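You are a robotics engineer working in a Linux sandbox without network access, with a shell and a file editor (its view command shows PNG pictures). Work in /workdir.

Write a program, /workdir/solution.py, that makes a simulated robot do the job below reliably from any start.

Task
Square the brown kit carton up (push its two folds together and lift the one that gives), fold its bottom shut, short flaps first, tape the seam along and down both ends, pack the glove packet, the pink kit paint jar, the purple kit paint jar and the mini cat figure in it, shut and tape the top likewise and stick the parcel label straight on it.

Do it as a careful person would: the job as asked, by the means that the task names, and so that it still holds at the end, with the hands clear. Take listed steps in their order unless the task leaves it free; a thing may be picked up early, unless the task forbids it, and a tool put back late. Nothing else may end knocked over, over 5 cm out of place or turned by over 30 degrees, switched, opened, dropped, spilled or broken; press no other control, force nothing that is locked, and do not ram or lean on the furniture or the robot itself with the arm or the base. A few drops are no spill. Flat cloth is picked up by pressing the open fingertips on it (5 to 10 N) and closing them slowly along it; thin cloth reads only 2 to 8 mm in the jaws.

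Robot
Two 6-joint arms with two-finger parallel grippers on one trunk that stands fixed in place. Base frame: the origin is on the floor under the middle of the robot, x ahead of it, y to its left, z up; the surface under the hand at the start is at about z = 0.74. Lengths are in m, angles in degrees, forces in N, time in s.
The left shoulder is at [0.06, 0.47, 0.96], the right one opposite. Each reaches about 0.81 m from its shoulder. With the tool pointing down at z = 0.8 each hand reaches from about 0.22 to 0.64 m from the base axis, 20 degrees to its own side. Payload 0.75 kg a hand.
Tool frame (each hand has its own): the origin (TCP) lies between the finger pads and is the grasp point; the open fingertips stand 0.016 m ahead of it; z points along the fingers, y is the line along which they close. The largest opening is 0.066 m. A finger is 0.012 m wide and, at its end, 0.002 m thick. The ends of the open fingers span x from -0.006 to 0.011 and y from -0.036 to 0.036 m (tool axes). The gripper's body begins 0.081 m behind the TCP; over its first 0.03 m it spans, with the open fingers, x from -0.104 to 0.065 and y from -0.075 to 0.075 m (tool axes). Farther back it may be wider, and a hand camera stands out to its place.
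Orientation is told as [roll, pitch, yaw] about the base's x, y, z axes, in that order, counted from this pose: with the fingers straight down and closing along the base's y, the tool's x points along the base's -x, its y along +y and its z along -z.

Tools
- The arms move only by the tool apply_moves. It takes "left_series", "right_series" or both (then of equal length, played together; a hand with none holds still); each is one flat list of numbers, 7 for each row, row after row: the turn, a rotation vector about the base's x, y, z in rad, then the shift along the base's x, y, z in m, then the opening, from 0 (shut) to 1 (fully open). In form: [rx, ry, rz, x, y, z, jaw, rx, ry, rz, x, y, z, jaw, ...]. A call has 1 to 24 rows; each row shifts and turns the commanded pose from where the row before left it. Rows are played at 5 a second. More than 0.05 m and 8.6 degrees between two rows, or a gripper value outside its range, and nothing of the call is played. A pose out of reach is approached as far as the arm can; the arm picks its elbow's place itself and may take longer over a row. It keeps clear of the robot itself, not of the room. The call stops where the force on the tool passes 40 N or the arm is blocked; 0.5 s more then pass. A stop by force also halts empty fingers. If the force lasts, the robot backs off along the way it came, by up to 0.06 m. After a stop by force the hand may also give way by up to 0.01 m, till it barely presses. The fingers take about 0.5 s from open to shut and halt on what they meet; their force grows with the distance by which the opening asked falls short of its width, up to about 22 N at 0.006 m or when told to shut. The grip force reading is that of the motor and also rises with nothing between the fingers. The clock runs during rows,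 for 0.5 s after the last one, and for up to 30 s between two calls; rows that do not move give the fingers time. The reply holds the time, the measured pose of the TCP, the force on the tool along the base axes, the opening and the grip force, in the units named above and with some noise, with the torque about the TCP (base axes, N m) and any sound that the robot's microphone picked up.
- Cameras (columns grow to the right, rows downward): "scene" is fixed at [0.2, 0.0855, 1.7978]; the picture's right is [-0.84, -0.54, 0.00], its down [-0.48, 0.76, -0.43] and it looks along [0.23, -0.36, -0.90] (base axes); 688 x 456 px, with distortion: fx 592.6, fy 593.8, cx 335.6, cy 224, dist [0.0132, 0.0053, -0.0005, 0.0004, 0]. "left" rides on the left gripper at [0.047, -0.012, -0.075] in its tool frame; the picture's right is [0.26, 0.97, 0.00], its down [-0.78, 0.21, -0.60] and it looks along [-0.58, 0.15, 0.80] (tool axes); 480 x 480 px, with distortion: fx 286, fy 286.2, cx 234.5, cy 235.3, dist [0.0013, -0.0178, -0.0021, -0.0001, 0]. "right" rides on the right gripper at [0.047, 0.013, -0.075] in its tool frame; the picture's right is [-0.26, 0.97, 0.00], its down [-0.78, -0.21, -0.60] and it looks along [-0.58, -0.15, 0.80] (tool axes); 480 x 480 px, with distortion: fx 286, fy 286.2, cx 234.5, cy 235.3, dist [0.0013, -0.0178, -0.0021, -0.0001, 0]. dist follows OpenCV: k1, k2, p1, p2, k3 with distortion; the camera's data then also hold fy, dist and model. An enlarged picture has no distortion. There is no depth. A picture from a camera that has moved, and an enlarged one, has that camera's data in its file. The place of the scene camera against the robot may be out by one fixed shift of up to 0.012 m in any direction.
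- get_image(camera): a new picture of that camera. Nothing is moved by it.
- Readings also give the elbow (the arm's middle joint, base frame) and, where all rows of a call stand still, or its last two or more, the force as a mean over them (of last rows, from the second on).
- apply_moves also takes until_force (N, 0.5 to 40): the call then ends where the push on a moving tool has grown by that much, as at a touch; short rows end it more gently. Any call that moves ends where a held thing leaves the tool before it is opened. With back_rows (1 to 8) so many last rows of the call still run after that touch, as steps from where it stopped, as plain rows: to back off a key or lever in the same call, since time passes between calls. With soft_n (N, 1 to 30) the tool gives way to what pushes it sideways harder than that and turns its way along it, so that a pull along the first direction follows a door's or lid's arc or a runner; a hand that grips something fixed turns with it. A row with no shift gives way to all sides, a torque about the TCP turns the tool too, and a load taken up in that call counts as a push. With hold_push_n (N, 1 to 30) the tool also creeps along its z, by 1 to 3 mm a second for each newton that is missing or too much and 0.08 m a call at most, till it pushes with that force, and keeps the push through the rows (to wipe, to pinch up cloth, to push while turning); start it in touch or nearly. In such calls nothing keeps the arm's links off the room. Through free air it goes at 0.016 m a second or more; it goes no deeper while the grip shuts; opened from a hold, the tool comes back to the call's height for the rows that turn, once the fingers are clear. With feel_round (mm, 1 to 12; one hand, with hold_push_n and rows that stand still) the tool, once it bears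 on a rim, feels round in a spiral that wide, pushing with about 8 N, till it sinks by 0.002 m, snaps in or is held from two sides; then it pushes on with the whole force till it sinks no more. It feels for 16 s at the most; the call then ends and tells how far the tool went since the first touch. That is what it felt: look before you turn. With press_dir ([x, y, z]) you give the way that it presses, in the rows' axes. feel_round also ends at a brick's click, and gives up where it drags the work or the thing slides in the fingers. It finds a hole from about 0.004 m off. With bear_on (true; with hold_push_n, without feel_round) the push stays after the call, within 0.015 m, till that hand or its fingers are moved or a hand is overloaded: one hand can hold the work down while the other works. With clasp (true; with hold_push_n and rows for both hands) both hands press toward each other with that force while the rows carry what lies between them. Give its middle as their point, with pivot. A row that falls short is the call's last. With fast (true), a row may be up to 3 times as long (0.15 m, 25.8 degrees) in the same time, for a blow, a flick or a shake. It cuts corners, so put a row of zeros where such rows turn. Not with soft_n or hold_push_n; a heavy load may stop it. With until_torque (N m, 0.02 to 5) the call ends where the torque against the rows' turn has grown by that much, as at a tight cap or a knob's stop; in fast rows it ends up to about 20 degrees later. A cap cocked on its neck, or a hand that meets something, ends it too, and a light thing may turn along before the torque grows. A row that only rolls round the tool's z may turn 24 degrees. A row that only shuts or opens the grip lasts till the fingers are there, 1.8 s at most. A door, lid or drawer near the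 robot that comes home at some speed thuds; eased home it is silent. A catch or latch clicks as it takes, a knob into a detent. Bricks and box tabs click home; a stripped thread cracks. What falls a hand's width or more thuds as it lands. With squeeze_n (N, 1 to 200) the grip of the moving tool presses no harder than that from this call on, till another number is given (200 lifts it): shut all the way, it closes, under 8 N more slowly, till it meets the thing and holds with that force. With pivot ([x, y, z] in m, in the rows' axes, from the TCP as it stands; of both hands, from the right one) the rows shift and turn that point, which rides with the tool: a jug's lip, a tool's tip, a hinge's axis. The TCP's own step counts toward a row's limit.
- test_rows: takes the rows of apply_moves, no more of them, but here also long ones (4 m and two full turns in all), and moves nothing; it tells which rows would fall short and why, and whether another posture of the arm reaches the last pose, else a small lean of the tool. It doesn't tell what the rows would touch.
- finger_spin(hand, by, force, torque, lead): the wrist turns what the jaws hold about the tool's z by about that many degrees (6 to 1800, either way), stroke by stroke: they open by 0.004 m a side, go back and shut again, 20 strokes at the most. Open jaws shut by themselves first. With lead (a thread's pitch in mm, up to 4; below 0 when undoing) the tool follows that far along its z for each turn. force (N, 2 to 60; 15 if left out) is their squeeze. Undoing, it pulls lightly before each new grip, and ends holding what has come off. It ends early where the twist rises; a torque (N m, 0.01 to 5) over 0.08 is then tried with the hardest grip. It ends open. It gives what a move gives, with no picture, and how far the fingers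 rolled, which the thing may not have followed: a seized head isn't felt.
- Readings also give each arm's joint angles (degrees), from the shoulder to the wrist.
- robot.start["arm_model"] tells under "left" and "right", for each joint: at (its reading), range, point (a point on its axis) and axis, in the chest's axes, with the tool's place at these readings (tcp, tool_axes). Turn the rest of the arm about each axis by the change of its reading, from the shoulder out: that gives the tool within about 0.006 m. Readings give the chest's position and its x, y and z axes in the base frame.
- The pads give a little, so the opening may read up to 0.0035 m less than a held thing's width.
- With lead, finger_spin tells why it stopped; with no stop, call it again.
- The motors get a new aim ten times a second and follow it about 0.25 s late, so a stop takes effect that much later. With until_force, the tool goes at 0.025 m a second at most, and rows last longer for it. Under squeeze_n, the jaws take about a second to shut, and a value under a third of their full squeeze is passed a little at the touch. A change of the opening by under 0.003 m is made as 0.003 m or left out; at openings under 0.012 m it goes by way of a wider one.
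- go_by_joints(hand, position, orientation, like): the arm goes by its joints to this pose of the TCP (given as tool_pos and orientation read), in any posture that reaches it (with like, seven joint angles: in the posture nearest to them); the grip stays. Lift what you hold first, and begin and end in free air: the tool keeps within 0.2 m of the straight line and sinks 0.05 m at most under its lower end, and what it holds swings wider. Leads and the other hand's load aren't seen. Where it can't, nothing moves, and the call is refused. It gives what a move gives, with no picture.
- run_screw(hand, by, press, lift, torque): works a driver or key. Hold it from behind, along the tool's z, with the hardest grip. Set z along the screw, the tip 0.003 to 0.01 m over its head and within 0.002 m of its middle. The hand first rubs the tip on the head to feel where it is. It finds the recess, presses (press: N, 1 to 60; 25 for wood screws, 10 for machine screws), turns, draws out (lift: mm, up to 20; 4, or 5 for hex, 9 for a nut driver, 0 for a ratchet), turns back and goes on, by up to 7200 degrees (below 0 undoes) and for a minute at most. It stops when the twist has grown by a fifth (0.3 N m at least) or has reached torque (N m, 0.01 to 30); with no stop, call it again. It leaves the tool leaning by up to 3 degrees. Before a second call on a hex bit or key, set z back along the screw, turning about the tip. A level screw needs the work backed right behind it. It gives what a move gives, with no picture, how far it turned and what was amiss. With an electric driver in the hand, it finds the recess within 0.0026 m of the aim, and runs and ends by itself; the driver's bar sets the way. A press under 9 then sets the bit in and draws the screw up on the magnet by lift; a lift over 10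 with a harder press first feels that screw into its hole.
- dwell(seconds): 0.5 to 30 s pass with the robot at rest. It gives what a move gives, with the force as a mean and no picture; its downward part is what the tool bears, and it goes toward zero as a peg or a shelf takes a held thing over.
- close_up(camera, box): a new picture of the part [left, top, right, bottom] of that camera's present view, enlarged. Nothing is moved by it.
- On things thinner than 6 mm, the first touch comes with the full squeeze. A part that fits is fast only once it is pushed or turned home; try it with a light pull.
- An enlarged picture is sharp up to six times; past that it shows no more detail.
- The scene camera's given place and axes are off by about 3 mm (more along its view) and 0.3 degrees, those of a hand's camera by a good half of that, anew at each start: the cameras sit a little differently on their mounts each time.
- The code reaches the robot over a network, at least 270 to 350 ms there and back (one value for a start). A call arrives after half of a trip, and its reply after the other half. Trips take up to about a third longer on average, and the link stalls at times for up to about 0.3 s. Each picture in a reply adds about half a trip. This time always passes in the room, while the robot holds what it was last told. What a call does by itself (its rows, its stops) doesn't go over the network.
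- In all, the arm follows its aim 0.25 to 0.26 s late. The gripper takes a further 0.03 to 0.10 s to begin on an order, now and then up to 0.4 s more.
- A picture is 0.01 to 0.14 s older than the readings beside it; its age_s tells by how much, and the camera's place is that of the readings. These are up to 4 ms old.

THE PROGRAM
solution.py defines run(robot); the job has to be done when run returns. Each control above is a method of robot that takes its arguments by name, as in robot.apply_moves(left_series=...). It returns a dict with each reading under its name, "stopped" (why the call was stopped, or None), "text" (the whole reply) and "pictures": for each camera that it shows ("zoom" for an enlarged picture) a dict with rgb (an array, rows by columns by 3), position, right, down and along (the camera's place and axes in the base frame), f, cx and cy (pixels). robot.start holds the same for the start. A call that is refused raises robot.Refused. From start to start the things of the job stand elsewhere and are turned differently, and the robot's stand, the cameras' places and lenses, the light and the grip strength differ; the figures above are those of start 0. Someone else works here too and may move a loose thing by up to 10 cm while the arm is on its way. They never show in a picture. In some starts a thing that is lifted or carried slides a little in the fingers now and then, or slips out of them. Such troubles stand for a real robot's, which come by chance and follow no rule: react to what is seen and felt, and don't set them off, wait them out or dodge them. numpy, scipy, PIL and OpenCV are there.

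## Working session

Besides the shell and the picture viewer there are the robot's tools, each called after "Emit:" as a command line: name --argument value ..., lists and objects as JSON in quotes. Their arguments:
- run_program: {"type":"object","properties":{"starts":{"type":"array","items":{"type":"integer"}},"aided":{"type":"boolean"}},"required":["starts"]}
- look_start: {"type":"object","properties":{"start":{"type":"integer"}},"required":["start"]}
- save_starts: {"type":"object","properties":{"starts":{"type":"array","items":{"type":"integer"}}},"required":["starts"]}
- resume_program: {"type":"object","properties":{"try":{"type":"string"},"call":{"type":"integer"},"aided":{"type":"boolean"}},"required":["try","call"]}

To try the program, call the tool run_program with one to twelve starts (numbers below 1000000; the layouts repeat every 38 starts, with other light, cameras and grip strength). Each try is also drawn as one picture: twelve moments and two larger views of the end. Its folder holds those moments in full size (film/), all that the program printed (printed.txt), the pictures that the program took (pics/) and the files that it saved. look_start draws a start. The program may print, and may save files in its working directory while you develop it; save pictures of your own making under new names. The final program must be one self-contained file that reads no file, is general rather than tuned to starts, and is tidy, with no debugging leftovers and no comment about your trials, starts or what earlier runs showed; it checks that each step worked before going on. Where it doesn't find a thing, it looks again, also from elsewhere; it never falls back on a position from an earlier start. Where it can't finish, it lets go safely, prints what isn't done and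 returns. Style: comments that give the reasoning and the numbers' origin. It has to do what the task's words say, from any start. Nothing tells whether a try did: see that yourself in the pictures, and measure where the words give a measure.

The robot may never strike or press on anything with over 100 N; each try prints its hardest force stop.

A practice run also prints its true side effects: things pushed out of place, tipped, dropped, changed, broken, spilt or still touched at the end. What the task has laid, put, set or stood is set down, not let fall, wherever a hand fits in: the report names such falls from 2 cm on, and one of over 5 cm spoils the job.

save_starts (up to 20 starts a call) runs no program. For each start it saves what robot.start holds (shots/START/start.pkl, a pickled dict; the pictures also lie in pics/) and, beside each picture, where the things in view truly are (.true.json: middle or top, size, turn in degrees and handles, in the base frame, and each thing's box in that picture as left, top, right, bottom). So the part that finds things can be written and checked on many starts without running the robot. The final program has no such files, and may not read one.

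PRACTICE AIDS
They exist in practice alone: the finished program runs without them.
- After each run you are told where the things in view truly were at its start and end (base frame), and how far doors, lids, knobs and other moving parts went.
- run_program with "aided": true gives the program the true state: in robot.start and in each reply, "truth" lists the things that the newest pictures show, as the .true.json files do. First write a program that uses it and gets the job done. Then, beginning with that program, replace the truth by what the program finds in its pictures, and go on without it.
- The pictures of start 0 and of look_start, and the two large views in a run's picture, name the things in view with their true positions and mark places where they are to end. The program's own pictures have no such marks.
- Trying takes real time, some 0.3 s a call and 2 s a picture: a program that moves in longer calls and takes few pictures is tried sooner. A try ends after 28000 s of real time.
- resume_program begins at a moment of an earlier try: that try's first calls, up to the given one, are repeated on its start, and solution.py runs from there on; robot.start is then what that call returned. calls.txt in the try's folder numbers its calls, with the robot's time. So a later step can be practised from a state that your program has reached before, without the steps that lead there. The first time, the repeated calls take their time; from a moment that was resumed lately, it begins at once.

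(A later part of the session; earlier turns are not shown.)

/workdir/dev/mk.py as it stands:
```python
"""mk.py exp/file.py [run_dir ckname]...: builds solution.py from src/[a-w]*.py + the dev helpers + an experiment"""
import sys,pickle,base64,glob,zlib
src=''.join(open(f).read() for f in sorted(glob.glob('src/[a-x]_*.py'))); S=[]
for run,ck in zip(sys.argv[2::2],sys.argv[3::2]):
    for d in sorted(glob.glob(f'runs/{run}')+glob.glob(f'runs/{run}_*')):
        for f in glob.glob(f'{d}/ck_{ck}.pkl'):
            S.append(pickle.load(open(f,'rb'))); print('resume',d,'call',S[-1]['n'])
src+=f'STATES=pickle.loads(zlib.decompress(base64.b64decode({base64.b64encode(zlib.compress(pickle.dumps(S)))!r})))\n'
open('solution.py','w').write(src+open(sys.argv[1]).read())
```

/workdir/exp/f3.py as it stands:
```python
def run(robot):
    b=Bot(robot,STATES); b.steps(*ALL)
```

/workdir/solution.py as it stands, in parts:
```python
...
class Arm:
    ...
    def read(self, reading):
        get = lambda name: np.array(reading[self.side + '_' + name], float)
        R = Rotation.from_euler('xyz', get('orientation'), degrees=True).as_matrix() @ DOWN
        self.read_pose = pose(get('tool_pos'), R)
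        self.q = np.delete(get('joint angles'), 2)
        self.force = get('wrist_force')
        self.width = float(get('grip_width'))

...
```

```bash
cd /workdir; python3 dev/mk.py exp/f3.py; python3 -c "import ast;ast.parse(open('solution.py').read())"; cp -r src old/src_b116; cat src/x_dev.py
```

```text
import pickle,warnings,base64,itertools,zlib,sys,traceback
TOPCLASS=[c for c in list(globals().values()) if isinstance(c,type) and issubclass(c,Body)][-1]
warnings.simplefilter('ignore')
V=vec; P=itertools.product
def r3(v,n=3): return np.round(np.asarray(v,float),n).tolist() if n else np.round(v).astype(int).tolist()
def mm(v): return r3(np.asarray(v)*1e3,0)
def log(*a):
    with open('log.txt','a') as f: print(*a,file=f)
def freeze(o):
    n=type(o).__name__
    if n=='View': return ('@',n,dict(K=o.K,given=o.given,T=o.T,free=np.ones(o.free.shape,np.uint8),side=None))
    if n in ('Arm','Tube','Box'): return ('@',n,freeze(o.__dict__))
    return {k:freeze(v) for k,v in o.items()} if isinstance(o,dict) else o
def thaw(o):
    if isinstance(o,tuple) and len(o)==3 and isinstance(o[0],str) and o[0]=='@':
        n=object.__new__(globals()[o[1]]); n.__dict__.update(thaw(o[2])); return n
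    return {k:thaw(v) for k,v in o.items()} if isinstance(o,dict) else o
def true_tube(T):
    """T: name -> truth entry. The flat frame (6 dof) and the angle."""
    g=lambda k:T.get('brown kit carton '+k); W=[g(w+' wall')['now'] if w!='back' else 180-g('back wall')['now'] for w in ('left','right','back') if g(w+' wall')]
    if not W: return None
    a=np.mean(W); u=V(cos(a),0,sin(a)); n=V(-sin(a),0,cos(a)); M={'front':V(0.11,0,BOARD),'back':V(0.11,0,BOARD)+0.15*u,'left':V(0,0,BOARD)+0.075*u,'right':V(0.22,0,BOARD)+0.075*u}
    O={'back':Z,'left':n,'right':-n}; A=[];B=[]
    for w,p in M.items():
        h=0.051 if w in ('front','back') else 0.047
        for end,s in (('top',1),('bottom',-1)):
            t=g(f'{w} {end} flap')
            if t: A.append(p+s*h*Y); B.append(t['pivot'])
        t=g(w+' wall')
        if t: A.append(p+O[w]*BOARD/2); B.append(t['centre'])
    if 'brown kit carton' in T: A.append(M['front']-Z*BOARD/2); B.append(T['brown kit carton']['centre'])
    if len(A)<4: return None
    A,B=np.array(A),np.array(B); R=Rotation.align_vectors(B-B.mean(0),A-A.mean(0))[0].as_matrix()
    return Tube(pose(B.mean(0)-R@A.mean(0),R),a)
def true_box(T,like,gauge):
    t=true_tube(T)
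    if t is None: return None
    t.frame=gauge@t.frame
    if isinstance(like,Tube): return t
    b=t.as_box(); end='bottom'
    if b.frame[2,2]<0: b.frame=b.frame@pose((0,0,-HEIGHT),rot(Y,180)); b.skew=-b.skew; end='top'
    if b.frame[:3,0]@like.frame[:3,0]<0: b.frame=b.frame@pose(R=rot(Z,180))
    b.flaps=dict(like.flaps); b.seen=[]
    for w in ('front','back','left','right'):
        f=T.get(f'brown kit carton {w} {end} flap')
        if f: k=min(SIDES,key=lambda k:norm(b.hinge(k,0)[:3,3]-at(gauge,f['pivot']))); b.flaps[k]=f['now']; b.seen.append(k)
    return b
def show(b):
    if b is None: return 'none'
    K=b.frame; s=f"{mm(K[:3,3])} h{heading(K[:3,0]):.1f}"+(f" tilt{np.degrees(np.arccos(min(K[2,2],1))):.0f}" if K[2,2]<0.9995 else '')
    return s+(f" a{b.angle:.1f}" if isinstance(b,Tube) else f" sk{b.skew:.1f} "+' '.join(f"{k[0]}{v:.0f}{'' if k in getattr(b,'seen',SIDES) else '?'}" for k,v in b.flaps.items()))
class Bot(TOPCLASS):
    cheat=False; verbose=False
    def __init__(s,robot,states=()):
        st=[x for x in states if abs(x['t']-robot.start['t'])<0.02] or ([min(states,key=lambda x:np.abs(x['arms']['left'][2]['q']-np.delete(robot.start['left_joint angles'],2)).sum())] if states and robot.start['t']>0 else [])
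        if st:
            s.__dict__.update(thaw(st[0])); s.robot=robot; s.left,s.right=s.arms['left'],s.arms['right']; log('resumed',s.n); s.__dict__.setdefault('homes',{h:s.choose_home(h) for h in HANDS})
        else:
            s.n=0; s.t=0; s.truth={}; s.now={}; s.gauge=np.eye(4); s.done=[]; s.tag=''; TOPCLASS.__init__(s,robot); s.note(robot.start)
    def ck(s,name):
        pickle.dump(freeze({k:v for k,v in s.__dict__.items() if k not in ('robot','left','right','last','verbose','cheat','overview')}),open(f'ck_{name}.pkl','wb')); open('cks.txt','a').write(f'{name} {s.n} {s.t:.0f}\n')
    def note(s,r):
        if r.get('truth') and r.get('pictures'):
            s.now={}
            for t in r['truth']: s.now[t['name']+('2' if t['name'] in s.now else '')]=t
            s.truth.update(s.now)
        elif r.get('truth'):
            s.now={}
            for t in r['truth']: s.now[t['name']+('2' if t['name'] in s.now else '')]=t
    def call(s,name,**k):
        r=TOPCLASS.call(s,name,**k); s.n+=1; s.t=r.get('t',s.t); s.note(r); s.last=r
        extra=[l for l in r['text'].split('\n') if l and not l.startswith(('left_','right_','chest','t:','taken')) and 'joints allow' not in l and 'of its own' not in l and 'so far' not in l and ('heard' not in l or 'thud' in l) and l!=r['stopped']]
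        if extra or r['stopped']: log(s.n,'!!',re.sub(r'stopped in|: the force on the tool passed its limit|\(the readings.*stop\)|; the commanded pose.*|hand|, approached as far as the arm can','',f"{r['stopped'] or ''} {extra or ''}"),s.where())
        for c,p in (r.get('pictures') or {}).items():
            p=dict(p,rgb=cv2.imencode('.png',np.asarray(p['rgb'],np.uint8))[1])
            pickle.dump(dict(pic=p,cam=k.get('camera'),state=freeze({k:v for k,v in s.__dict__.items() if k in ('arms','box','places','gauge','front','left_edge','overhead_fix','mounts','mount_fix','homes')}),truth=r.get('truth'),tag=s.where()),open(f'shot_{s.n:04d}.pkl','wb'))
        return r
    def where(s):
        return '>'.join(dict.fromkeys(f.name for f in traceback.extract_stack() if hasattr(TOPCLASS,f.name) and f.name not in ('call','play','move','swing','look','look_down','find_box','best')))
    def tb(s): return true_box(s.now,s.box,s.gauge)
    def say(s,tag='',hands=HANDS):
        log(s.n,tag,*[f"{h[0].upper()}{mm(s.arms[h].lag)}w{s.arms[h].width*1e3:.1f}" for h in hands],show(s.tb()))
    def rate(s,*a,**k): s.found=TOPCLASS.rate(s,*a,**k); return s.found
    def best(s,side,make,*a,**k):
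        o=TOPCLASS.best(s,side,make,*a,**k); s.rate(side,[make(*o)],*a[1:4])
        if s.verbose==1 or s.found[0]<0.004: log(s.n,'best',s.where(),side,[r3(x,2) if np.ndim(x)<2 else '.' for x in o],mm(s.found[0]))
        return o
    def trace(s,*a,**k):
        s.tr=True; r=TOPCLASS.trace(s,*a,**k); s.tr=False; return r
    def move(s,*a,**k):
        r=TOPCLASS.move(s,*a,**k)
        print(s.n,s.where(),*[f"{h[0].upper()}{mm(s.arms[h].lag)}w{s.arms[h].width*1e3:.1f}" for h in HANDS],show(s.tb()) if s.box else '',file=open('moves.txt','a'))
        return r
    def survey(s):
        TOPCLASS.survey(s); s.call('get_image',camera='scene'); t=true_tube(s.now)
        if t: s.gauge=s.box.frame@inv(standing(*t.frame[:2,3],TABLE,heading(t.frame[:3,0])))
        log('flat',show(s.box),'gauge',mm(at(s.gauge,(0.4,-0.1,TABLE))-V(0.4,-0.1,TABLE)),f'{heading(s.gauge[:3,0]):.1f} edges {s.front:.3f} {s.left_edge:.3f}',*[f'{n[:4]}{s.off(n)}' for n in s.places if n!=LEAFLET])
    def true_place(s,name,like=None):
        like=s.places[name] if like is None else like
        key={PACKET:'glove packet',CAT:'mini cat figure',FEEDER:'parcel label',GUN:'red tape gun'}.get(name,'jar')
        L=[s.gauge@pose(t['centre'],rot(Z,t['yaw']))@pose((0.0365,0.009,0) if name==GUN else (0,0,0)) for k,t in s.now.items() if key in k and 'centre' in t]
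        return min(L,key=lambda K:norm((K-like)[:3,3])) if L else None
    def off(s,name):
        K=s.true_place(name)
        return '?' if K is None else mm((s.places[name]-K)[:2,3])+([] if 'jar' in name else [round(wrap(heading(s.places[name][:3,0])-heading(K[:3,0]),180))])
    def check_place(s,side,name):
        r=TOPCLASS.check_place(s,side,name); (r is None or s.verbose==1 or name in (GUN,FEEDER) and max(np.abs(s.off(name)) if s.off(name)!='?' else [0])>3) and log(s.n,'check',name[:4],None if r is None else 'ok',s.off(name)); return r
    def find_again(s,name):
        TOPCLASS.find_again(s,name); log(s.n,'AGAIN',name,mm(s.places[name][:3,3]),s.off(name))
    def carry(s,side,name,plan,*a):
        r=TOPCLASS.carry(s,side,name,plan,*a); (not r or s.verbose==1) and log(s.n,'carry',side,name[:4],r,mm(plan[2][:3,3]),'lean',round(np.degrees(np.arccos(min(1,-plan[0][2,2]))))); return r
    def report(s,t): log(s.n,'RETRY',t,traceback.format_exc().count('') and '>'.join(f.name for f in traceback.extract_tb(sys.exc_info()[2])[1:]))
    def find_box(s,**k):
        K=s.box.frame; est=dict(getattr(s.box,'flaps',{}))
        try: TOPCLASS.find_box(s,**k)
        finally:
            t=s.tb(); b=s.box; e=''
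            if t:
                m=FLAT_MIDDLE if isinstance(b,Tube) else 0*X; d=(at(b.frame,m)-at(t.frame,m))[:2]; h=wrap(heading(b.frame[:3,0])-heading(t.frame[:3,0]))
                if norm(d)>0.003 or abs(h)>1.2: e+=f' ERR{mm(d)},{h:.1f}'
                e+=''.join(f' {n[0]}~{b.flaps[n]:.0f}' for n in est if abs(b.flaps[n]-t.flaps[n])>5)+(f' a~{b.angle:.0f}' if not est and abs(b.angle-t.angle)>5 else '')
                d=(t.frame-K)[:2,3]; h=wrap(heading(t.frame[:3,0])-heading(K[:3,0]))
                if norm(d)>0.008 or abs(h)>3: e+=f' moved{mm(d)},{h:.0f}'
            log(s.n,s.where().replace('>insist','').split('>')[-1][:9],re.sub(r', (7[34].|91.|84.)\]',']',show(t)+e).replace(', ',','))
    def unbend(s,st,fl,*a):
        t=s.tb(); TOPCLASS.unbend(s,st,fl,*a)
        if s.verbose==1: log(s.n,'unbend',*[f'{n} est {abs(s.box.flaps[n])*1.445+17:.0f} true {t.flaps[n] if t else 0:.0f}' for n in fl.values()])
    def plan_room(s): r=TOPCLASS.plan_room(s); any(r) and log(s.n,'ROOM',r); return r
    def push_feeder(s,g,w): a=s.places[FEEDER]; TOPCLASS.push_feeder(s,g,w); a is not s.places[FEEDER] and log(s.n,'pushed',mm(at(inv(g),s.places[FEEDER][:3,3])),round(heading((inv(g)@s.places[FEEDER])[:3,0])))
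    def pin_ledge(s,w,h): r=TOPCLASS.pin_ledge(s,w,h); log(s.n,'pin',*w,f'h{h*1e3:.1f} miss {r*1e3:.1f} e{s.err*1e3:.0f}',mm(s.left.lag)); return r
    def feel_table(s,*a): s.err=TOPCLASS.feel_table(s,*a); return s.err
    def true_gun(s):
        t=s.now.get('red tape gun'); N=s.right.tcp@inv(GUN_HOLD)
        if not t: return None
        c,h=at(s.gauge,t['centre']),at(s.gauge,t['handles'][0])
        f=lambda p:np.r_[(N[:3,:3]@spin(p)@V(-.0936,-.0176,0)-(h-c))*1e3,np.degrees(np.arccos((N[:3,:3]@spin(p))[2,2]))-t['tilt'],p*0.01]
        p=least_squares(f,np.ones(3)*.1).x; R=N[:3,:3]@spin(p); s.inhand=p
        return pose(c+R@V(.0365,.009,0),R)
    def gunsay(s,tag='',face=None,file='log.txt'):
        log=lambda *a:print(*a,file=open(file,'a'))
        G=s.true_gun(); b=s.tb()
        if G is None or b is None: return log(s.n,tag,'?')
        N=s.right.tcp@inv(GUN_HOLD); p=at(inv(b.frame),at(G,ROLLER))
        if face: p=V((p-face[0])@face[1],p[1],(p-face[0])@face[2])
        log(s.n,tag,mm(p),'in hand',r3(s.inhand,0),mm(at(inv(N),at(G,ROLLER))-ROLLER),'box',mm(at(inv(s.box.frame),b.frame[:3,3])))
    def sight_gun(s):
        r=TOPCLASS.sight_gun(s); G=s.true_gun(); log(s.n,f'sight {r:.2f} droop {-np.degrees(turn_between(GUN_HOLD,s.hold))[1]:.1f}','' if G is None else f'true {s.inhand[1]:.1f}'); return r
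    def roll(s,face,along,slope,off):
        r=TOPCLASS.roll(s,face,along,slope,off); k='F' if face is END else 'S'
        if isinstance(s.verbose,str) and k in s.verbose: s.gunsay(f'{k} {along*1e3:.0f} {off*1e3:.0f} {r or ""}',face)
        s.gunsay(f'{k} {along*1e3:.0f} {off*1e3:.0f} {r or ""}',face,'rolls.txt')
        s.tag+=(' '+k if off>0.01 and s.tag[-1:]!=k else '')+''.join(f" {'' if x=='rip' else x}{along*1e3:.0f}" for x in r)
        if r and off<0.01 and 'red tape gun' in s.now and s.tb(): G=s.true_gun(); s.lat=getattr(s,'lat',[])+[(at(inv(s.tb().frame),at(G,ROLLER))[1]*1e3,s.inhand[2])]
        return r
    def seam_taped(s): r=TOPCLASS.seam_taped(s); t=s.tb(); t and r!=(t.flaps['left']>80) and log(s.n,'TAPE CHECK WRONG',r); return r
    def travel(s,side,T,boxes,width=None):
        q=s.arms[side].joints_for(T,0.005); c=1 if q is None else s.room(side,boxes,width).clearance(q)
        c<0.003 and log(s.n,'tight travel',s.where(),side,mm(c)); return TOPCLASS.travel(s,side,T,boxes,width)
    def tape(s):
        s.tag=''; s.lat=[]
        try: return TOPCLASS.tape(s)
        finally: log(s.n,'tape',re.sub(r'(?<=\d) (?=-?\d)',',',s.tag),*(['| lat,rot',r3(np.min(s.lat,0),0),r3(np.max(s.lat,0),0)] if s.lat else []))
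    def pack(s): TOPCLASS.pack(s); s.go_home(*HANDS); s.look_down(s.box.frame[:3,3],0.15); s.inbox()
    def stick_label(s):
        TOPCLASS.stick_label(s); t=s.now.get('parcel label'); K=s.tb().frame; log(s.n,'LABEL',t and (mm(at(inv(K)@s.gauge,t['centre'])),round(wrap(t['yaw']+heading(s.gauge[:3,0])-heading(K[:3,0])+90,180)-90*0),t['tilt']))
    def check_label(s): r=TOPCLASS.check_label(s); log(s.n,f'label seen {r[0]:.2f}',mm(at(inv(s.box.frame),r[1][:3,3])))
    def seal_bottom(s): s.seal()
    def seal_top(s): s.seal()
    def inbox(s):
        log(s.n,'in box',[(k[:5],mm(at(inv(s.box.frame)@s.gauge,V(*t['centre']))),round(wrap(t['yaw']-heading(s.box.frame[:3,0]),180)),t['tilt']) for k,t in s.now.items() if ('jar' in k or 'cat' in k or 'glove' in k) and 'centre' in t])
    def steps(s,*names):
        for n in names:
            if n in s.done: continue
            try: getattr(s,n)()
            except Exception as e: log('TROUBLE' if isinstance(e,Trouble) else 'ERROR',n,repr(e),'>'.join(f'{f.name}' for f in traceback.extract_tb(e.__traceback__)[1:]),'' if isinstance(e,Trouble) else traceback.extract_tb(e.__traceback__)[-1].line); s.call('get_image',camera='scene'); return False
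            s.done.append(n); s.ck(n)
        return True
ALL='survey make_room square_up shut_bottom seal_bottom swivel flip fill shut_top seal_top put_back take_label stick_label'.split()
```

Emit:
run_program --starts '[19,22,23,25,26,33,36,3,17,30,27,10]' --aided true

```text
start 19: the program ran to its end; ended at 2204 s after 1228 calls; force stops 1, the hardest at 40 N; side effects: none; picture: runs/116_start19/film.png
truly, at the start (base frame, m): brown kit carton middle [0.474, -0.205, 0.742], turned -90.0 degrees; glove packet middle [0.335, 0.062, 0.753], turned 143.0 degrees; brown kit carton inside top [0.429, -0.205, 0.818], turned -90.0 degrees; kit paint jar middle [0.561, -0.038, 0.765], turned -10.0 degrees; kit paint jar middle [0.43, 0.113, 0.765], turned -25.0 degrees; mini cat figure middle [0.547, 0.196, 0.778], turned 175.0 degrees; parcel label middle [0.594, 0.095, 0.815], turned -90.0 degrees; brown kit carton front bottom flap middle [0.385, -0.205, 0.742], turned to 0.0 degrees (shut 90.0, open 0.0); brown kit carton left bottom flap middle [0.389, -0.17, 0.748], turned to 0.0 degrees (shut 90.0, open 0.0); brown kit carton back bottom flap middle [0.385, -0.355, 0.751], turned to 0.0 degrees (shut 90.0, open 0.0); brown kit carton left wall middle [0.474, -0.17, 0.748], turned to 2.0 degrees (shut 90.0, open 0.0); brown kit carton back wall middle [0.474, -0.355, 0.751], turned to 178.0 degrees (shut 90.0, open 0.0); brown kit carton left top flap middle [0.559, -0.17, 0.748], turned to 0.0 degrees (shut 90.0, open 0.0); brown kit carton front top flap middle [0.563, -0.205, 0.742], turned to 0.0 degrees (shut 90.0, open 0.0); brown kit carton back top flap middle [0.563, -0.355, 0.751], turned to 0.0 degrees (shut 90.0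, open 0.0); label feeder middle [0.62, 0.095, 0.777], turned -90.0 degrees
truly, at the end (base frame, m): brown kit carton middle [0.297, -0.157, 0.792], turned 120.0 degrees; mini cat figure middle [0.362, -0.116, 0.782], turned -60.0 degrees; parcel label middle [0.388, -0.101, 0.845], turned -152.0 degrees; brown kit carton left top flap middle [0.398, -0.179, 0.838], turned to 91.4 degrees (shut 90.0, open 0.0); brown kit carton front top flap middle [0.33, -0.137, 0.843], turned to 90.3 degrees (shut 90.0, open 0.0); brown kit carton left wall middle [0.419, -0.211, 0.792], turned to 87.4 degrees (shut 90.0, open 0.0); brown kit carton right wall middle [0.305, -0.019, 0.792], turned to 87.4 degrees (shut 90.0, open 0.0); brown kit carton right top flap middle [0.326, -0.051, 0.839], turned to 90.3 degrees (shut 90.0, open 0.0); brown kit carton back top flap middle [0.393, -0.093, 0.843], turned to 90.3 degrees (shut 90.0, open 0.0); red tape gun middle [0.519, -0.664, 0.769], turned 55.0 degrees; brown kit carton back wall middle [0.426, -0.073, 0.792], turned to 92.6 degrees (shut 90.0, open 0.0)
truly, parts that move: brown kit carton front bottom flap turns from 90 (shut) to 0 (open) degrees: 0 at the start, -1.6 to 90.4 on the way, 90 at the end; brown kit carton left bottom flap turns from 90 (shut) to 0 (open) degrees: 0 at the start, 0 to 154.4 on the way, 89.8 at the end; brown kit carton back bottom flap turns from 90 (shut) to 0 (open) degrees: 0 at the start, -7.9 to 90.4 on the way, 90 at the end; brown kit carton left wall turns from 90 (shut) to 0 (open) degrees: 2 at the start, 2 to 135 on the way, 87.4 at the end; brown kit carton back wall turns from 90 (shut) to 0 (open) degrees: 178 at the start, 45 to 178 on the way, 92.6 at the end; brown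 kit carton left top flap turns from 90 (shut) to 0 (open) degrees: 0 at the start, -0.4 to 152 on the way, 91.4 at the end; brown kit carton front top flap turns from 90 (shut) to 0 (open) degrees: 0 at the start, -104.3 to 90.4 on the way, 90.3 at the end; brown kit carton back top flap turns from 90 (shut) to 0 (open) degrees: 0 at the start, -98.1 to 90.3 on the way, 90.3 at the end

start 22: the program ran to its end; ended at 1942 s after 1091 calls; force stops 1, the hardest at 41 N; side effects: none; picture: runs/116_start22/film.png
truly, at the start (base frame, m): brown kit carton middle [0.429, -0.134, 0.742], turned -65.0 degrees; glove packet middle [0.333, 0.192, 0.753], turned -41.0 degrees; brown kit carton inside top [0.388, -0.154, 0.818], turned -65.0 degrees; kit paint jar middle [0.489, 0.203, 0.765], turned 27.0 degrees; kit paint jar middle [0.426, 0.076, 0.765], turned 73.0 degrees; mini cat figure middle [0.353, 0.372, 0.778], turned 6.0 degrees; parcel label middle [0.609, 0.17, 0.815], turned -116.0 degrees; brown kit carton left bottom flap middle [0.337, -0.139, 0.748], turned to 0.0 degrees (shut 90.0, open 0.0); brown kit carton front bottom flap middle [0.349, -0.173, 0.742], turned to 0.0 degrees (shut 90.0, open 0.0); brown kit carton left wall middle [0.414, -0.103, 0.748], turned to 2.0 degrees (shut 90.0, open 0.0); brown kit carton left top flap middle [0.49, -0.066, 0.748], turned to 0.0 degrees (shut 90.0, open 0.0); brown kit carton back bottom flap middle [0.413, -0.308, 0.751], turned to 0.0 degrees (shut 90.0, open 0.0); brown kit carton front top flap middle [0.509, -0.096, 0.742], turned to 0.0 degrees (shut 90.0, open 0.0); brown kit carton back wall middle [0.493, -0.27, 0.751], turned to 178.0 degrees (shut 90.0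, open 0.0)
truly, at the end (base frame, m): brown kit carton middle [0.289, -0.168, 0.792], turned 117.0 degrees; mini cat figure middle [0.358, -0.134, 0.782], turned 123.0 degrees; parcel label middle [0.384, -0.114, 0.846], turned -153.0 degrees; brown kit carton left top flap middle [0.388, -0.197, 0.839], turned to 90.0 degrees (shut 90.0, open 0.0); brown kit carton left wall middle [0.406, -0.231, 0.792], turned to 87.4 degrees (shut 90.0, open 0.0); brown kit carton front top flap middle [0.323, -0.151, 0.843], turned to 90.2 degrees (shut 90.0, open 0.0); red tape gun middle [0.459, -0.496, 0.769], turned 26.0 degrees; brown kit carton back top flap middle [0.389, -0.11, 0.843], turned to 90.3 degrees (shut 90.0, open 0.0); brown kit carton right wall middle [0.306, -0.031, 0.792], turned to 87.4 degrees (shut 90.0, open 0.0); brown kit carton right top flap middle [0.324, -0.064, 0.839], turned to 90.0 degrees (shut 90.0, open 0.0); brown kit carton back wall middle [0.423, -0.093, 0.792], turned to 92.6 degrees (shut 90.0, open 0.0)
truly, parts that move: brown kit carton left bottom flap turns from 90 (shut) to 0 (open) degrees: 0 at the start, 0 to 156.6 on the way, 91.6 at the end; brown kit carton front bottom flap turns from 90 (shut) to 0 (open) degrees: 0 at the start, -1.4 to 90.5 on the way, 90 at the end; brown kit carton left wall turns from 90 (shut) to 0 (open) degrees: 2 at the start, 2 to 135 on the way, 87.4 at the end; brown kit carton left top flap turns from 90 (shut) to 0 (open) degrees: 0 at the start, -2.3 to 152.5 on the way, 90 at the end; brown kit carton back bottom flap turns from 90 (shut) to 0 (open) degrees: 0 at the start, -6.9 to 90.5 on the way, 90 at the end; brown kit carton front top flap turns from 90 (shut) to 0 (open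) degrees: 0 at the start, -104.1 to 90.3 on the way, 90.2 at the end; brown kit carton back wall turns from 90 (shut) to 0 (open) degrees: 178 at the start, 45 to 178 on the way, 92.6 at the end; brown kit carton back top flap turns from 90 (shut) to 0 (open) degrees: 0 at the start, -99.3 to 90.3 on the way, 90.3 at the end

start 23: the program ran to its end; ended at 561 s after 308 calls; force stops 0; side effects: none; picture: runs/116_start23/film.png
truly, at the start (base frame, m): brown kit carton middle [0.408, -0.199, 0.742], turned -91.0 degrees; glove packet middle [0.45, 0.05, 0.753], turned -91.0 degrees; brown kit carton inside top [0.363, -0.198, 0.818], turned -91.0 degrees; kit paint jar middle [0.438, 0.267, 0.765], turned -74.0 degrees; kit paint jar middle [0.354, 0.148, 0.765], turned 44.0 degrees; mini cat figure middle [0.478, 0.164, 0.778], turned -81.0 degrees; parcel label middle [0.602, 0.06, 0.815], turned -88.0 degrees; brown kit carton left wall middle [0.408, -0.164, 0.748], turned to 2.0 degrees (shut 90.0, open 0.0); brown kit carton left bottom flap middle [0.324, -0.162, 0.748], turned to 0.0 degrees (shut 90.0, open 0.0); brown kit carton front bottom flap middle [0.319, -0.198, 0.742], turned to 0.0 degrees (shut 90.0, open 0.0); brown kit carton left top flap middle [0.493, -0.165, 0.748], turned to 0.0 degrees (shut 90.0, open 0.0); brown kit carton front top flap middle [0.497, -0.2, 0.742], turned to 0.0 degrees (shut 90.0, open 0.0); brown kit carton back wall middle [0.406, -0.349, 0.751], turned to 178.0 degrees (shut 90.0, open 0.0); brown kit carton back bottom flap middle [0.317, -0.347, 0.751], turned to 0.0 degrees (shut 90.0, open 0.0); brown kit carton back top flap middle [0.495, -0.35, 0.751], turned to 0.0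 degrees (shut 90.0, open 0.0); label feeder middle [0.628, 0.061, 0.777], turned -88.0 degrees
truly, at the end (base frame, m): brown kit carton middle [0.501, -0.194, 0.742], turned -116.0 degrees; glove packet middle [0.552, 0.403, 0.753], turned 0.0 degrees; brown kit carton inside top [0.461, -0.175, 0.818], turned -116.0 degrees; kit paint jar middle [0.438, 0.267, 0.765], turned -74.0 degrees; kit paint jar middle [0.444, 0.429, 0.765], turned 83.0 degrees; parcel label middle [0.602, 0.06, 0.815], turned -88.0 degrees; brown kit carton right bottom flap middle [0.344, -0.324, 0.744], turned to -0.0 degrees (shut 90.0, open 0.0); brown kit carton back bottom flap middle [0.356, -0.291, 0.751], turned to 0.0 degrees (shut 90.0, open 0.0); brown kit carton back wall middle [0.436, -0.329, 0.751], turned to 178.0 degrees (shut 90.0, open 0.0); brown kit carton back top flap middle [0.516, -0.368, 0.751], turned to 0.0 degrees (shut 90.0, open 0.0); red tape gun middle [0.498, -0.561, 0.769], turned 32.0 degrees; brown kit carton front bottom flap middle [0.421, -0.156, 0.742], turned to 0.0 degrees (shut 90.0, open 0.0); brown kit carton left bottom flap middle [0.44, -0.126, 0.748], turned to 0.4 degrees (shut 90.0, open 0.0); brown kit carton left wall middle [0.517, -0.163, 0.748], turned to 2.0 degrees (shut 90.0, open 0.0)
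truly, parts that move: brown kit carton left wall turns from 90 (shut) to 0 (open) degrees: 2 at the start, 2 to 2 on the way, 2 at the end; brown kit carton left bottom flap turns from 90 (shut) to 0 (open) degrees: 0 at the start, 0 to 0.4 on the way, 0.4 at the end; brown kit carton front bottom flap turns from 90 (shut) to 0 (open) degrees: 0 at the start, 0 to 0 on the way, 0 at the end; brown kit carton left top flap turns from 90 (shut) to 0 (open) degrees: 0 at the start, 0 to 0 on the way, 0 at the end; brown kit carton front top flap turns from 90 (shut) to 0 (open) degrees: 0 at the start, 0 to 0 on the way, 0 at the end; brown kit carton back wall turns from 90 (shut) to 0 (open) degrees: 178 at the start, 178 to 178 on the way, 178 at the end; brown kit carton back bottom flap turns from 90 (shut) to 0 (open) degrees: 0 at the start, 0 to 0 on the way, 0 at the end; brown kit carton back top flap turns from 90 (shut) to 0 (open) degrees: 0 at the start, 0 to 0 on the way, 0 at the end

start 25: the program ran to its end; ended at 212 s after 109 calls; force stops 0; side effects: none; picture: runs/116_start25/film.png
truly, at the start (base frame, m): brown kit carton middle [0.391, -0.065, 0.742], turned -89.0 degrees; glove packet middle [0.464, 0.112, 0.753], turned -78.0 degrees; brown kit carton inside top [0.347, -0.065, 0.818], turned -89.0 degrees; kit paint jar middle [0.572, 0.025, 0.765], turned 48.0 degrees; kit paint jar middle [0.384, 0.395, 0.765], turned -8.0 degrees; mini cat figure middle [0.43, 0.25, 0.778], turned 177.0 degrees; parcel label middle [0.549, 0.254, 0.815], turned -56.0 degrees; brown kit carton left bottom flap middle [0.306, -0.031, 0.748], turned to 0.0 degrees (shut 90.0, open 0.0); brown kit carton front bottom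 flap middle [0.303, -0.066, 0.742], turned to 0.0 degrees (shut 90.0, open 0.0); brown kit carton left wall middle [0.391, -0.03, 0.748], turned to 2.0 degrees (shut 90.0, open 0.0); brown kit carton back bottom flap middle [0.305, -0.216, 0.751], turned to 0.0 degrees (shut 90.0, open 0.0); brown kit carton back wall middle [0.394, -0.215, 0.751], turned to 178.0 degrees (shut 90.0, open 0.0); label feeder middle [0.57, 0.268, 0.777], turned -56.0 degrees; brown kit carton left top flap middle [0.476, -0.028, 0.748], turned to 0.0 degrees (shut 90.0, open 0.0); brown kit carton front top flap middle [0.48, -0.063, 0.742], turned to 0.0 degrees (shut 90.0, open 0.0); brown kit carton back top flap middle [0.482, -0.213, 0.751], turned to 0.0 degrees (shut 90.0, open 0.0)
truly, at the end (base frame, m): brown kit carton middle [0.391, -0.065, 0.742], turned -89.0 degrees; glove packet middle [0.464, 0.112, 0.753], turned -78.0 degrees; brown kit carton inside top [0.347, -0.065, 0.818], turned -89.0 degrees; kit paint jar middle [0.572, 0.025, 0.765], turned 48.0 degrees; kit paint jar middle [0.384, 0.395, 0.765], turned -8.0 degrees; mini cat figure middle [0.43, 0.25, 0.778], turned 177.0 degrees; parcel label middle [0.549, 0.254, 0.815], turned -56.0 degrees; brown kit carton right bottom flap middle [0.309, -0.251, 0.744], turned to -0.0 degrees (shut 90.0, open 0.0); brown kit carton back bottom flap middle [0.305, -0.216, 0.751], turned to 0.0 degrees (shut 90.0, open 0.0); brown kit carton right wall middle [0.394, -0.25, 0.744], turned to 2.0 degrees (shut 90.0, open 0.0); red tape gun middle [0.468, -0.521, 0.769], turned 5.0 degrees; brown kit carton back wall middle [0.394, -0.215, 0.751], turned to 178.0 degrees (shut 90.0, open 0.0); label feeder middle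 [0.57, 0.268, 0.777], turned -56.0 degrees; brown kit carton right top flap middle [0.479, -0.249, 0.744], turned to -0.0 degrees (shut 90.0, open 0.0); brown kit carton back top flap middle [0.482, -0.213, 0.751], turned to 0.0 degrees (shut 90.0, open 0.0); brown kit carton left bottom flap middle [0.306, -0.031, 0.748], turned to 0.0 degrees (shut 90.0, open 0.0)
truly, parts that move: brown kit carton left bottom flap turns from 90 (shut) to 0 (open) degrees: 0 at the start, 0 to 0 on the way, 0 at the end; brown kit carton front bottom flap turns from 90 (shut) to 0 (open) degrees: 0 at the start, 0 to 0 on the way, 0 at the end; brown kit carton left wall turns from 90 (shut) to 0 (open) degrees: 2 at the start, 2 to 2 on the way, 2 at the end; brown kit carton back bottom flap turns from 90 (shut) to 0 (open) degrees: 0 at the start, 0 to 0 on the way, 0 at the end; brown kit carton back wall turns from 90 (shut) to 0 (open) degrees: 178 at the start, 178 to 178 on the way, 178 at the end; brown kit carton left top flap turns from 90 (shut) to 0 (open) degrees: 0 at the start, 0 to 0 on the way, 0 at the end; brown kit carton front top flap turns from 90 (shut) to 0 (open) degrees: 0 at the start, 0 to 0 on the way, 0 at the end; brown kit carton back top flap turns from 90 (shut) to 0 (open) degrees: 0 at the start, 0 to 0 on the way, 0 at the end

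start 26: the program ran to its end; ended at 1792 s after 977 calls; force stops 0; side effects: none; picture: runs/116_start26/film.png
truly, at the start (base frame, m): brown kit carton middle [0.446, -0.204, 0.742], turned -93.0 degrees; glove packet middle [0.394, 0.276, 0.753], turned 160.0 degrees; brown kit carton inside top [0.402, -0.202, 0.818], turned -93.0 degrees; kit paint jar middle [0.289, 0.208, 0.765], turned -54.0 degrees; kit paint jar middle [0.497, 0.002, 0.765], turned -1.0 degrees; mini cat figure middle [0.414, -0.057, 0.778], turned 25.0 degrees; parcel label middle [0.544, 0.145, 0.815], turned -90.0 degrees; brown kit carton left bottom flap middle [0.363, -0.165, 0.748], turned to 0.0 degrees (shut 90.0, open 0.0); brown kit carton front bottom flap middle [0.357, -0.2, 0.742], turned to 0.0 degrees (shut 90.0, open 0.0); brown kit carton back bottom flap middle [0.351, -0.35, 0.751], turned to 0.0 degrees (shut 90.0, open 0.0); brown kit carton left wall middle [0.448, -0.169, 0.748], turned to 2.0 degrees (shut 90.0, open 0.0); brown kit carton back wall middle [0.44, -0.354, 0.751], turned to 178.0 degrees (shut 90.0, open 0.0); label feeder middle [0.57, 0.145, 0.777], turned -90.0 degrees; brown kit carton left top flap middle [0.533, -0.173, 0.748], turned to 0.0 degrees (shut 90.0, open 0.0); brown kit carton front top flap middle [0.535, -0.208, 0.742], turned to 0.0 degrees (shut 90.0, open 0.0); brown kit carton back top flap middle [0.528, -0.358, 0.751], turned to 0.0 degrees (shut 90.0, open 0.0)
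truly, at the end (base frame, m): brown kit carton middle [0.308, -0.166, 0.792], turned 126.0 degrees; mini cat figure middle [0.373, -0.121, 0.782], turned -51.0 degrees; parcel label middle [0.397, -0.103, 0.845], turned -144.0 degrees; brown kit carton left top flap middle [0.41, -0.18, 0.836], turned to 94.9 degrees (shut 90.0, open 0.0); brown kit carton front top flap middle [0.339, -0.144, 0.843], turned to 90.4 degrees (shut 90.0, open 0.0); brown kit carton left wall middle [0.434, -0.21, 0.792], turned to 87.8 degrees (shut 90.0, open 0.0); red tape gun middle [0.443, -0.581, 0.769], turned 11.0 degrees; brown kit carton right wall middle [0.303, -0.028, 0.792], turned to 87.8 degrees (shut 90.0, open 0.0); brown kit carton right top flap middle [0.326, -0.058, 0.839], turned to 90.5 degrees (shut 90.0, open 0.0); brown kit carton back top flap middle [0.398, -0.094, 0.843], turned to 90.3 degrees (shut 90.0, open 0.0); label feeder middle [0.57, 0.145, 0.777], turned -90.0 degrees; brown kit carton back wall middle [0.429, -0.072, 0.792], turned to 92.2 degrees (shut 90.0, open 0.0)
truly, parts that move: brown kit carton left bottom flap turns from 90 (shut) to 0 (open) degrees: 0 at the start, -0.1 to 154.7 on the way, 90.1 at the end; brown kit carton front bottom flap turns from 90 (shut) to 0 (open) degrees: 0 at the start, -0.8 to 90.5 on the way, 90 at the end; brown kit carton back bottom flap turns from 90 (shut) to 0 (open) degrees: 0 at the start, -9.2 to 90.4 on the way, 90 at the end; brown kit carton left wall turns from 90 (shut) to 0 (open) degrees: 2 at the start, 2 to 135 on the way, 87.8 at the end; brown kit carton back wall turns from 90 (shut) to 0 (open) degrees: 178 at the start, 45 to 178 on the way, 92.2 at the end; brown kit carton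 left top flap turns from 90 (shut) to 0 (open) degrees: 0 at the start, -0.5 to 157.5 on the way, 94.9 at the end; brown kit carton front top flap turns from 90 (shut) to 0 (open) degrees: 0 at the start, -100 to 90.4 on the way, 90.4 at the end; brown kit carton back top flap turns from 90 (shut) to 0 (open) degrees: 0 at the start, -101.8 to 90.4 on the way, 90.3 at the end

start 33: the program ran to its end; ended at 1947 s after 1075 calls; force stops 1, the hardest at 44 N; side effects: none; picture: runs/116_start33/film.png
truly, at the start (base frame, m): brown kit carton middle [0.371, -0.231, 0.742], turned -91.0 degrees; glove packet middle [0.427, -0.017, 0.753], turned -95.0 degrees; brown kit carton inside top [0.326, -0.23, 0.818], turned -91.0 degrees; kit paint jar middle [0.592, -0.11, 0.765], turned -27.0 degrees; kit paint jar middle [0.315, 0.116, 0.765], turned -82.0 degrees; mini cat figure middle [0.393, 0.172, 0.778], turned -75.0 degrees; parcel label middle [0.544, 0.045, 0.815], turned -90.0 degrees; label feeder middle [0.57, 0.045, 0.777], turned -90.0 degrees; brown kit carton back wall middle [0.369, -0.381, 0.751], turned to 178.0 degrees (shut 90.0, open 0.0); brown kit carton back top flap middle [0.458, -0.382, 0.751], turned to 0.0 degrees (shut 90.0, open 0.0); brown kit carton left wall middle [0.371, -0.196, 0.748], turned to 2.0 degrees (shut 90.0, open 0.0); brown kit carton front top flap middle [0.459, -0.232, 0.742], turned to 0.0 degrees (shut 90.0, open 0.0); brown kit carton back bottom flap middle [0.28, -0.379, 0.751], turned to 0.0 degrees (shut 90.0, open 0.0); brown kit carton left top flap middle [0.456, -0.197, 0.748], turned to 0.0 degrees (shut 90.0, open 0.0); brown kit carton front bottom flap middle [0.282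, -0.23, 0.742], turned to 0.0 degrees (shut 90.0, open 0.0); brown kit carton left bottom flap middle [0.286, -0.194, 0.748], turned to 0.0 degrees (shut 90.0, open 0.0)
truly, at the end (base frame, m): brown kit carton middle [0.302, -0.16, 0.792], turned 126.0 degrees; mini cat figure middle [0.366, -0.116, 0.782], turned -48.0 degrees; parcel label middle [0.39, -0.096, 0.846], turned -143.0 degrees; brown kit carton left top flap middle [0.404, -0.173, 0.837], turned to 93.1 degrees (shut 90.0, open 0.0); brown kit carton front top flap middle [0.333, -0.138, 0.843], turned to 90.3 degrees (shut 90.0, open 0.0); brown kit carton left wall middle [0.428, -0.203, 0.792], turned to 87.5 degrees (shut 90.0, open 0.0); brown kit carton right wall middle [0.297, -0.022, 0.792], turned to 87.5 degrees (shut 90.0, open 0.0); brown kit carton right top flap middle [0.32, -0.052, 0.836], turned to 94.1 degrees (shut 90.0, open 0.0); brown kit carton back top flap middle [0.392, -0.087, 0.843], turned to 90.4 degrees (shut 90.0, open 0.0); red tape gun middle [0.466, -0.662, 0.769], turned 5.0 degrees; label feeder middle [0.571, 0.08, 0.777], turned -92.0 degrees; brown kit carton back wall middle [0.423, -0.065, 0.792], turned to 92.5 degrees (shut 90.0, open 0.0)
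truly, parts that move: brown kit carton back wall turns from 90 (shut) to 0 (open) degrees: 178 at the start, 45 to 178 on the way, 92.5 at the end; brown kit carton back top flap turns from 90 (shut) to 0 (open) degrees: 0 at the start, -99.8 to 90.4 on the way, 90.4 at the end; brown kit carton left wall turns from 90 (shut) to 0 (open) degrees: 2 at the start, 2 to 135 on the way, 87.5 at the end; brown kit carton front top flap turns from 90 (shut) to 0 (open) degrees: 0 at the start, -103.5 to 90.4 on the way, 90.3 at the end; brown kit carton back bottom flap turns from 90 (shut) to 0 (open) degrees: 0 at the start, -7.3 to 90.5 on the way, 90 at the end; brown kit carton left top flap turns from 90 (shut) to 0 (open) degrees: 0 at the start, -1.9 to 154.2 on the way, 93.1 at the end; brown kit carton front bottom flap turns from 90 (shut) to 0 (open) degrees: 0 at the start, -1.3 to 90.5 on the way, 90 at the end; brown kit carton left bottom flap turns from 90 (shut) to 0 (open) degrees: 0 at the start, 0 to 157 on the way, 91.9 at the end

start 36: the program ran to its end; ended at 1432 s after 756 calls; force stops 0; side effects: pk cat was dropped, not set down; mini cat figure was let fall 16 cm into its place; picture: runs/116_start36/film.png
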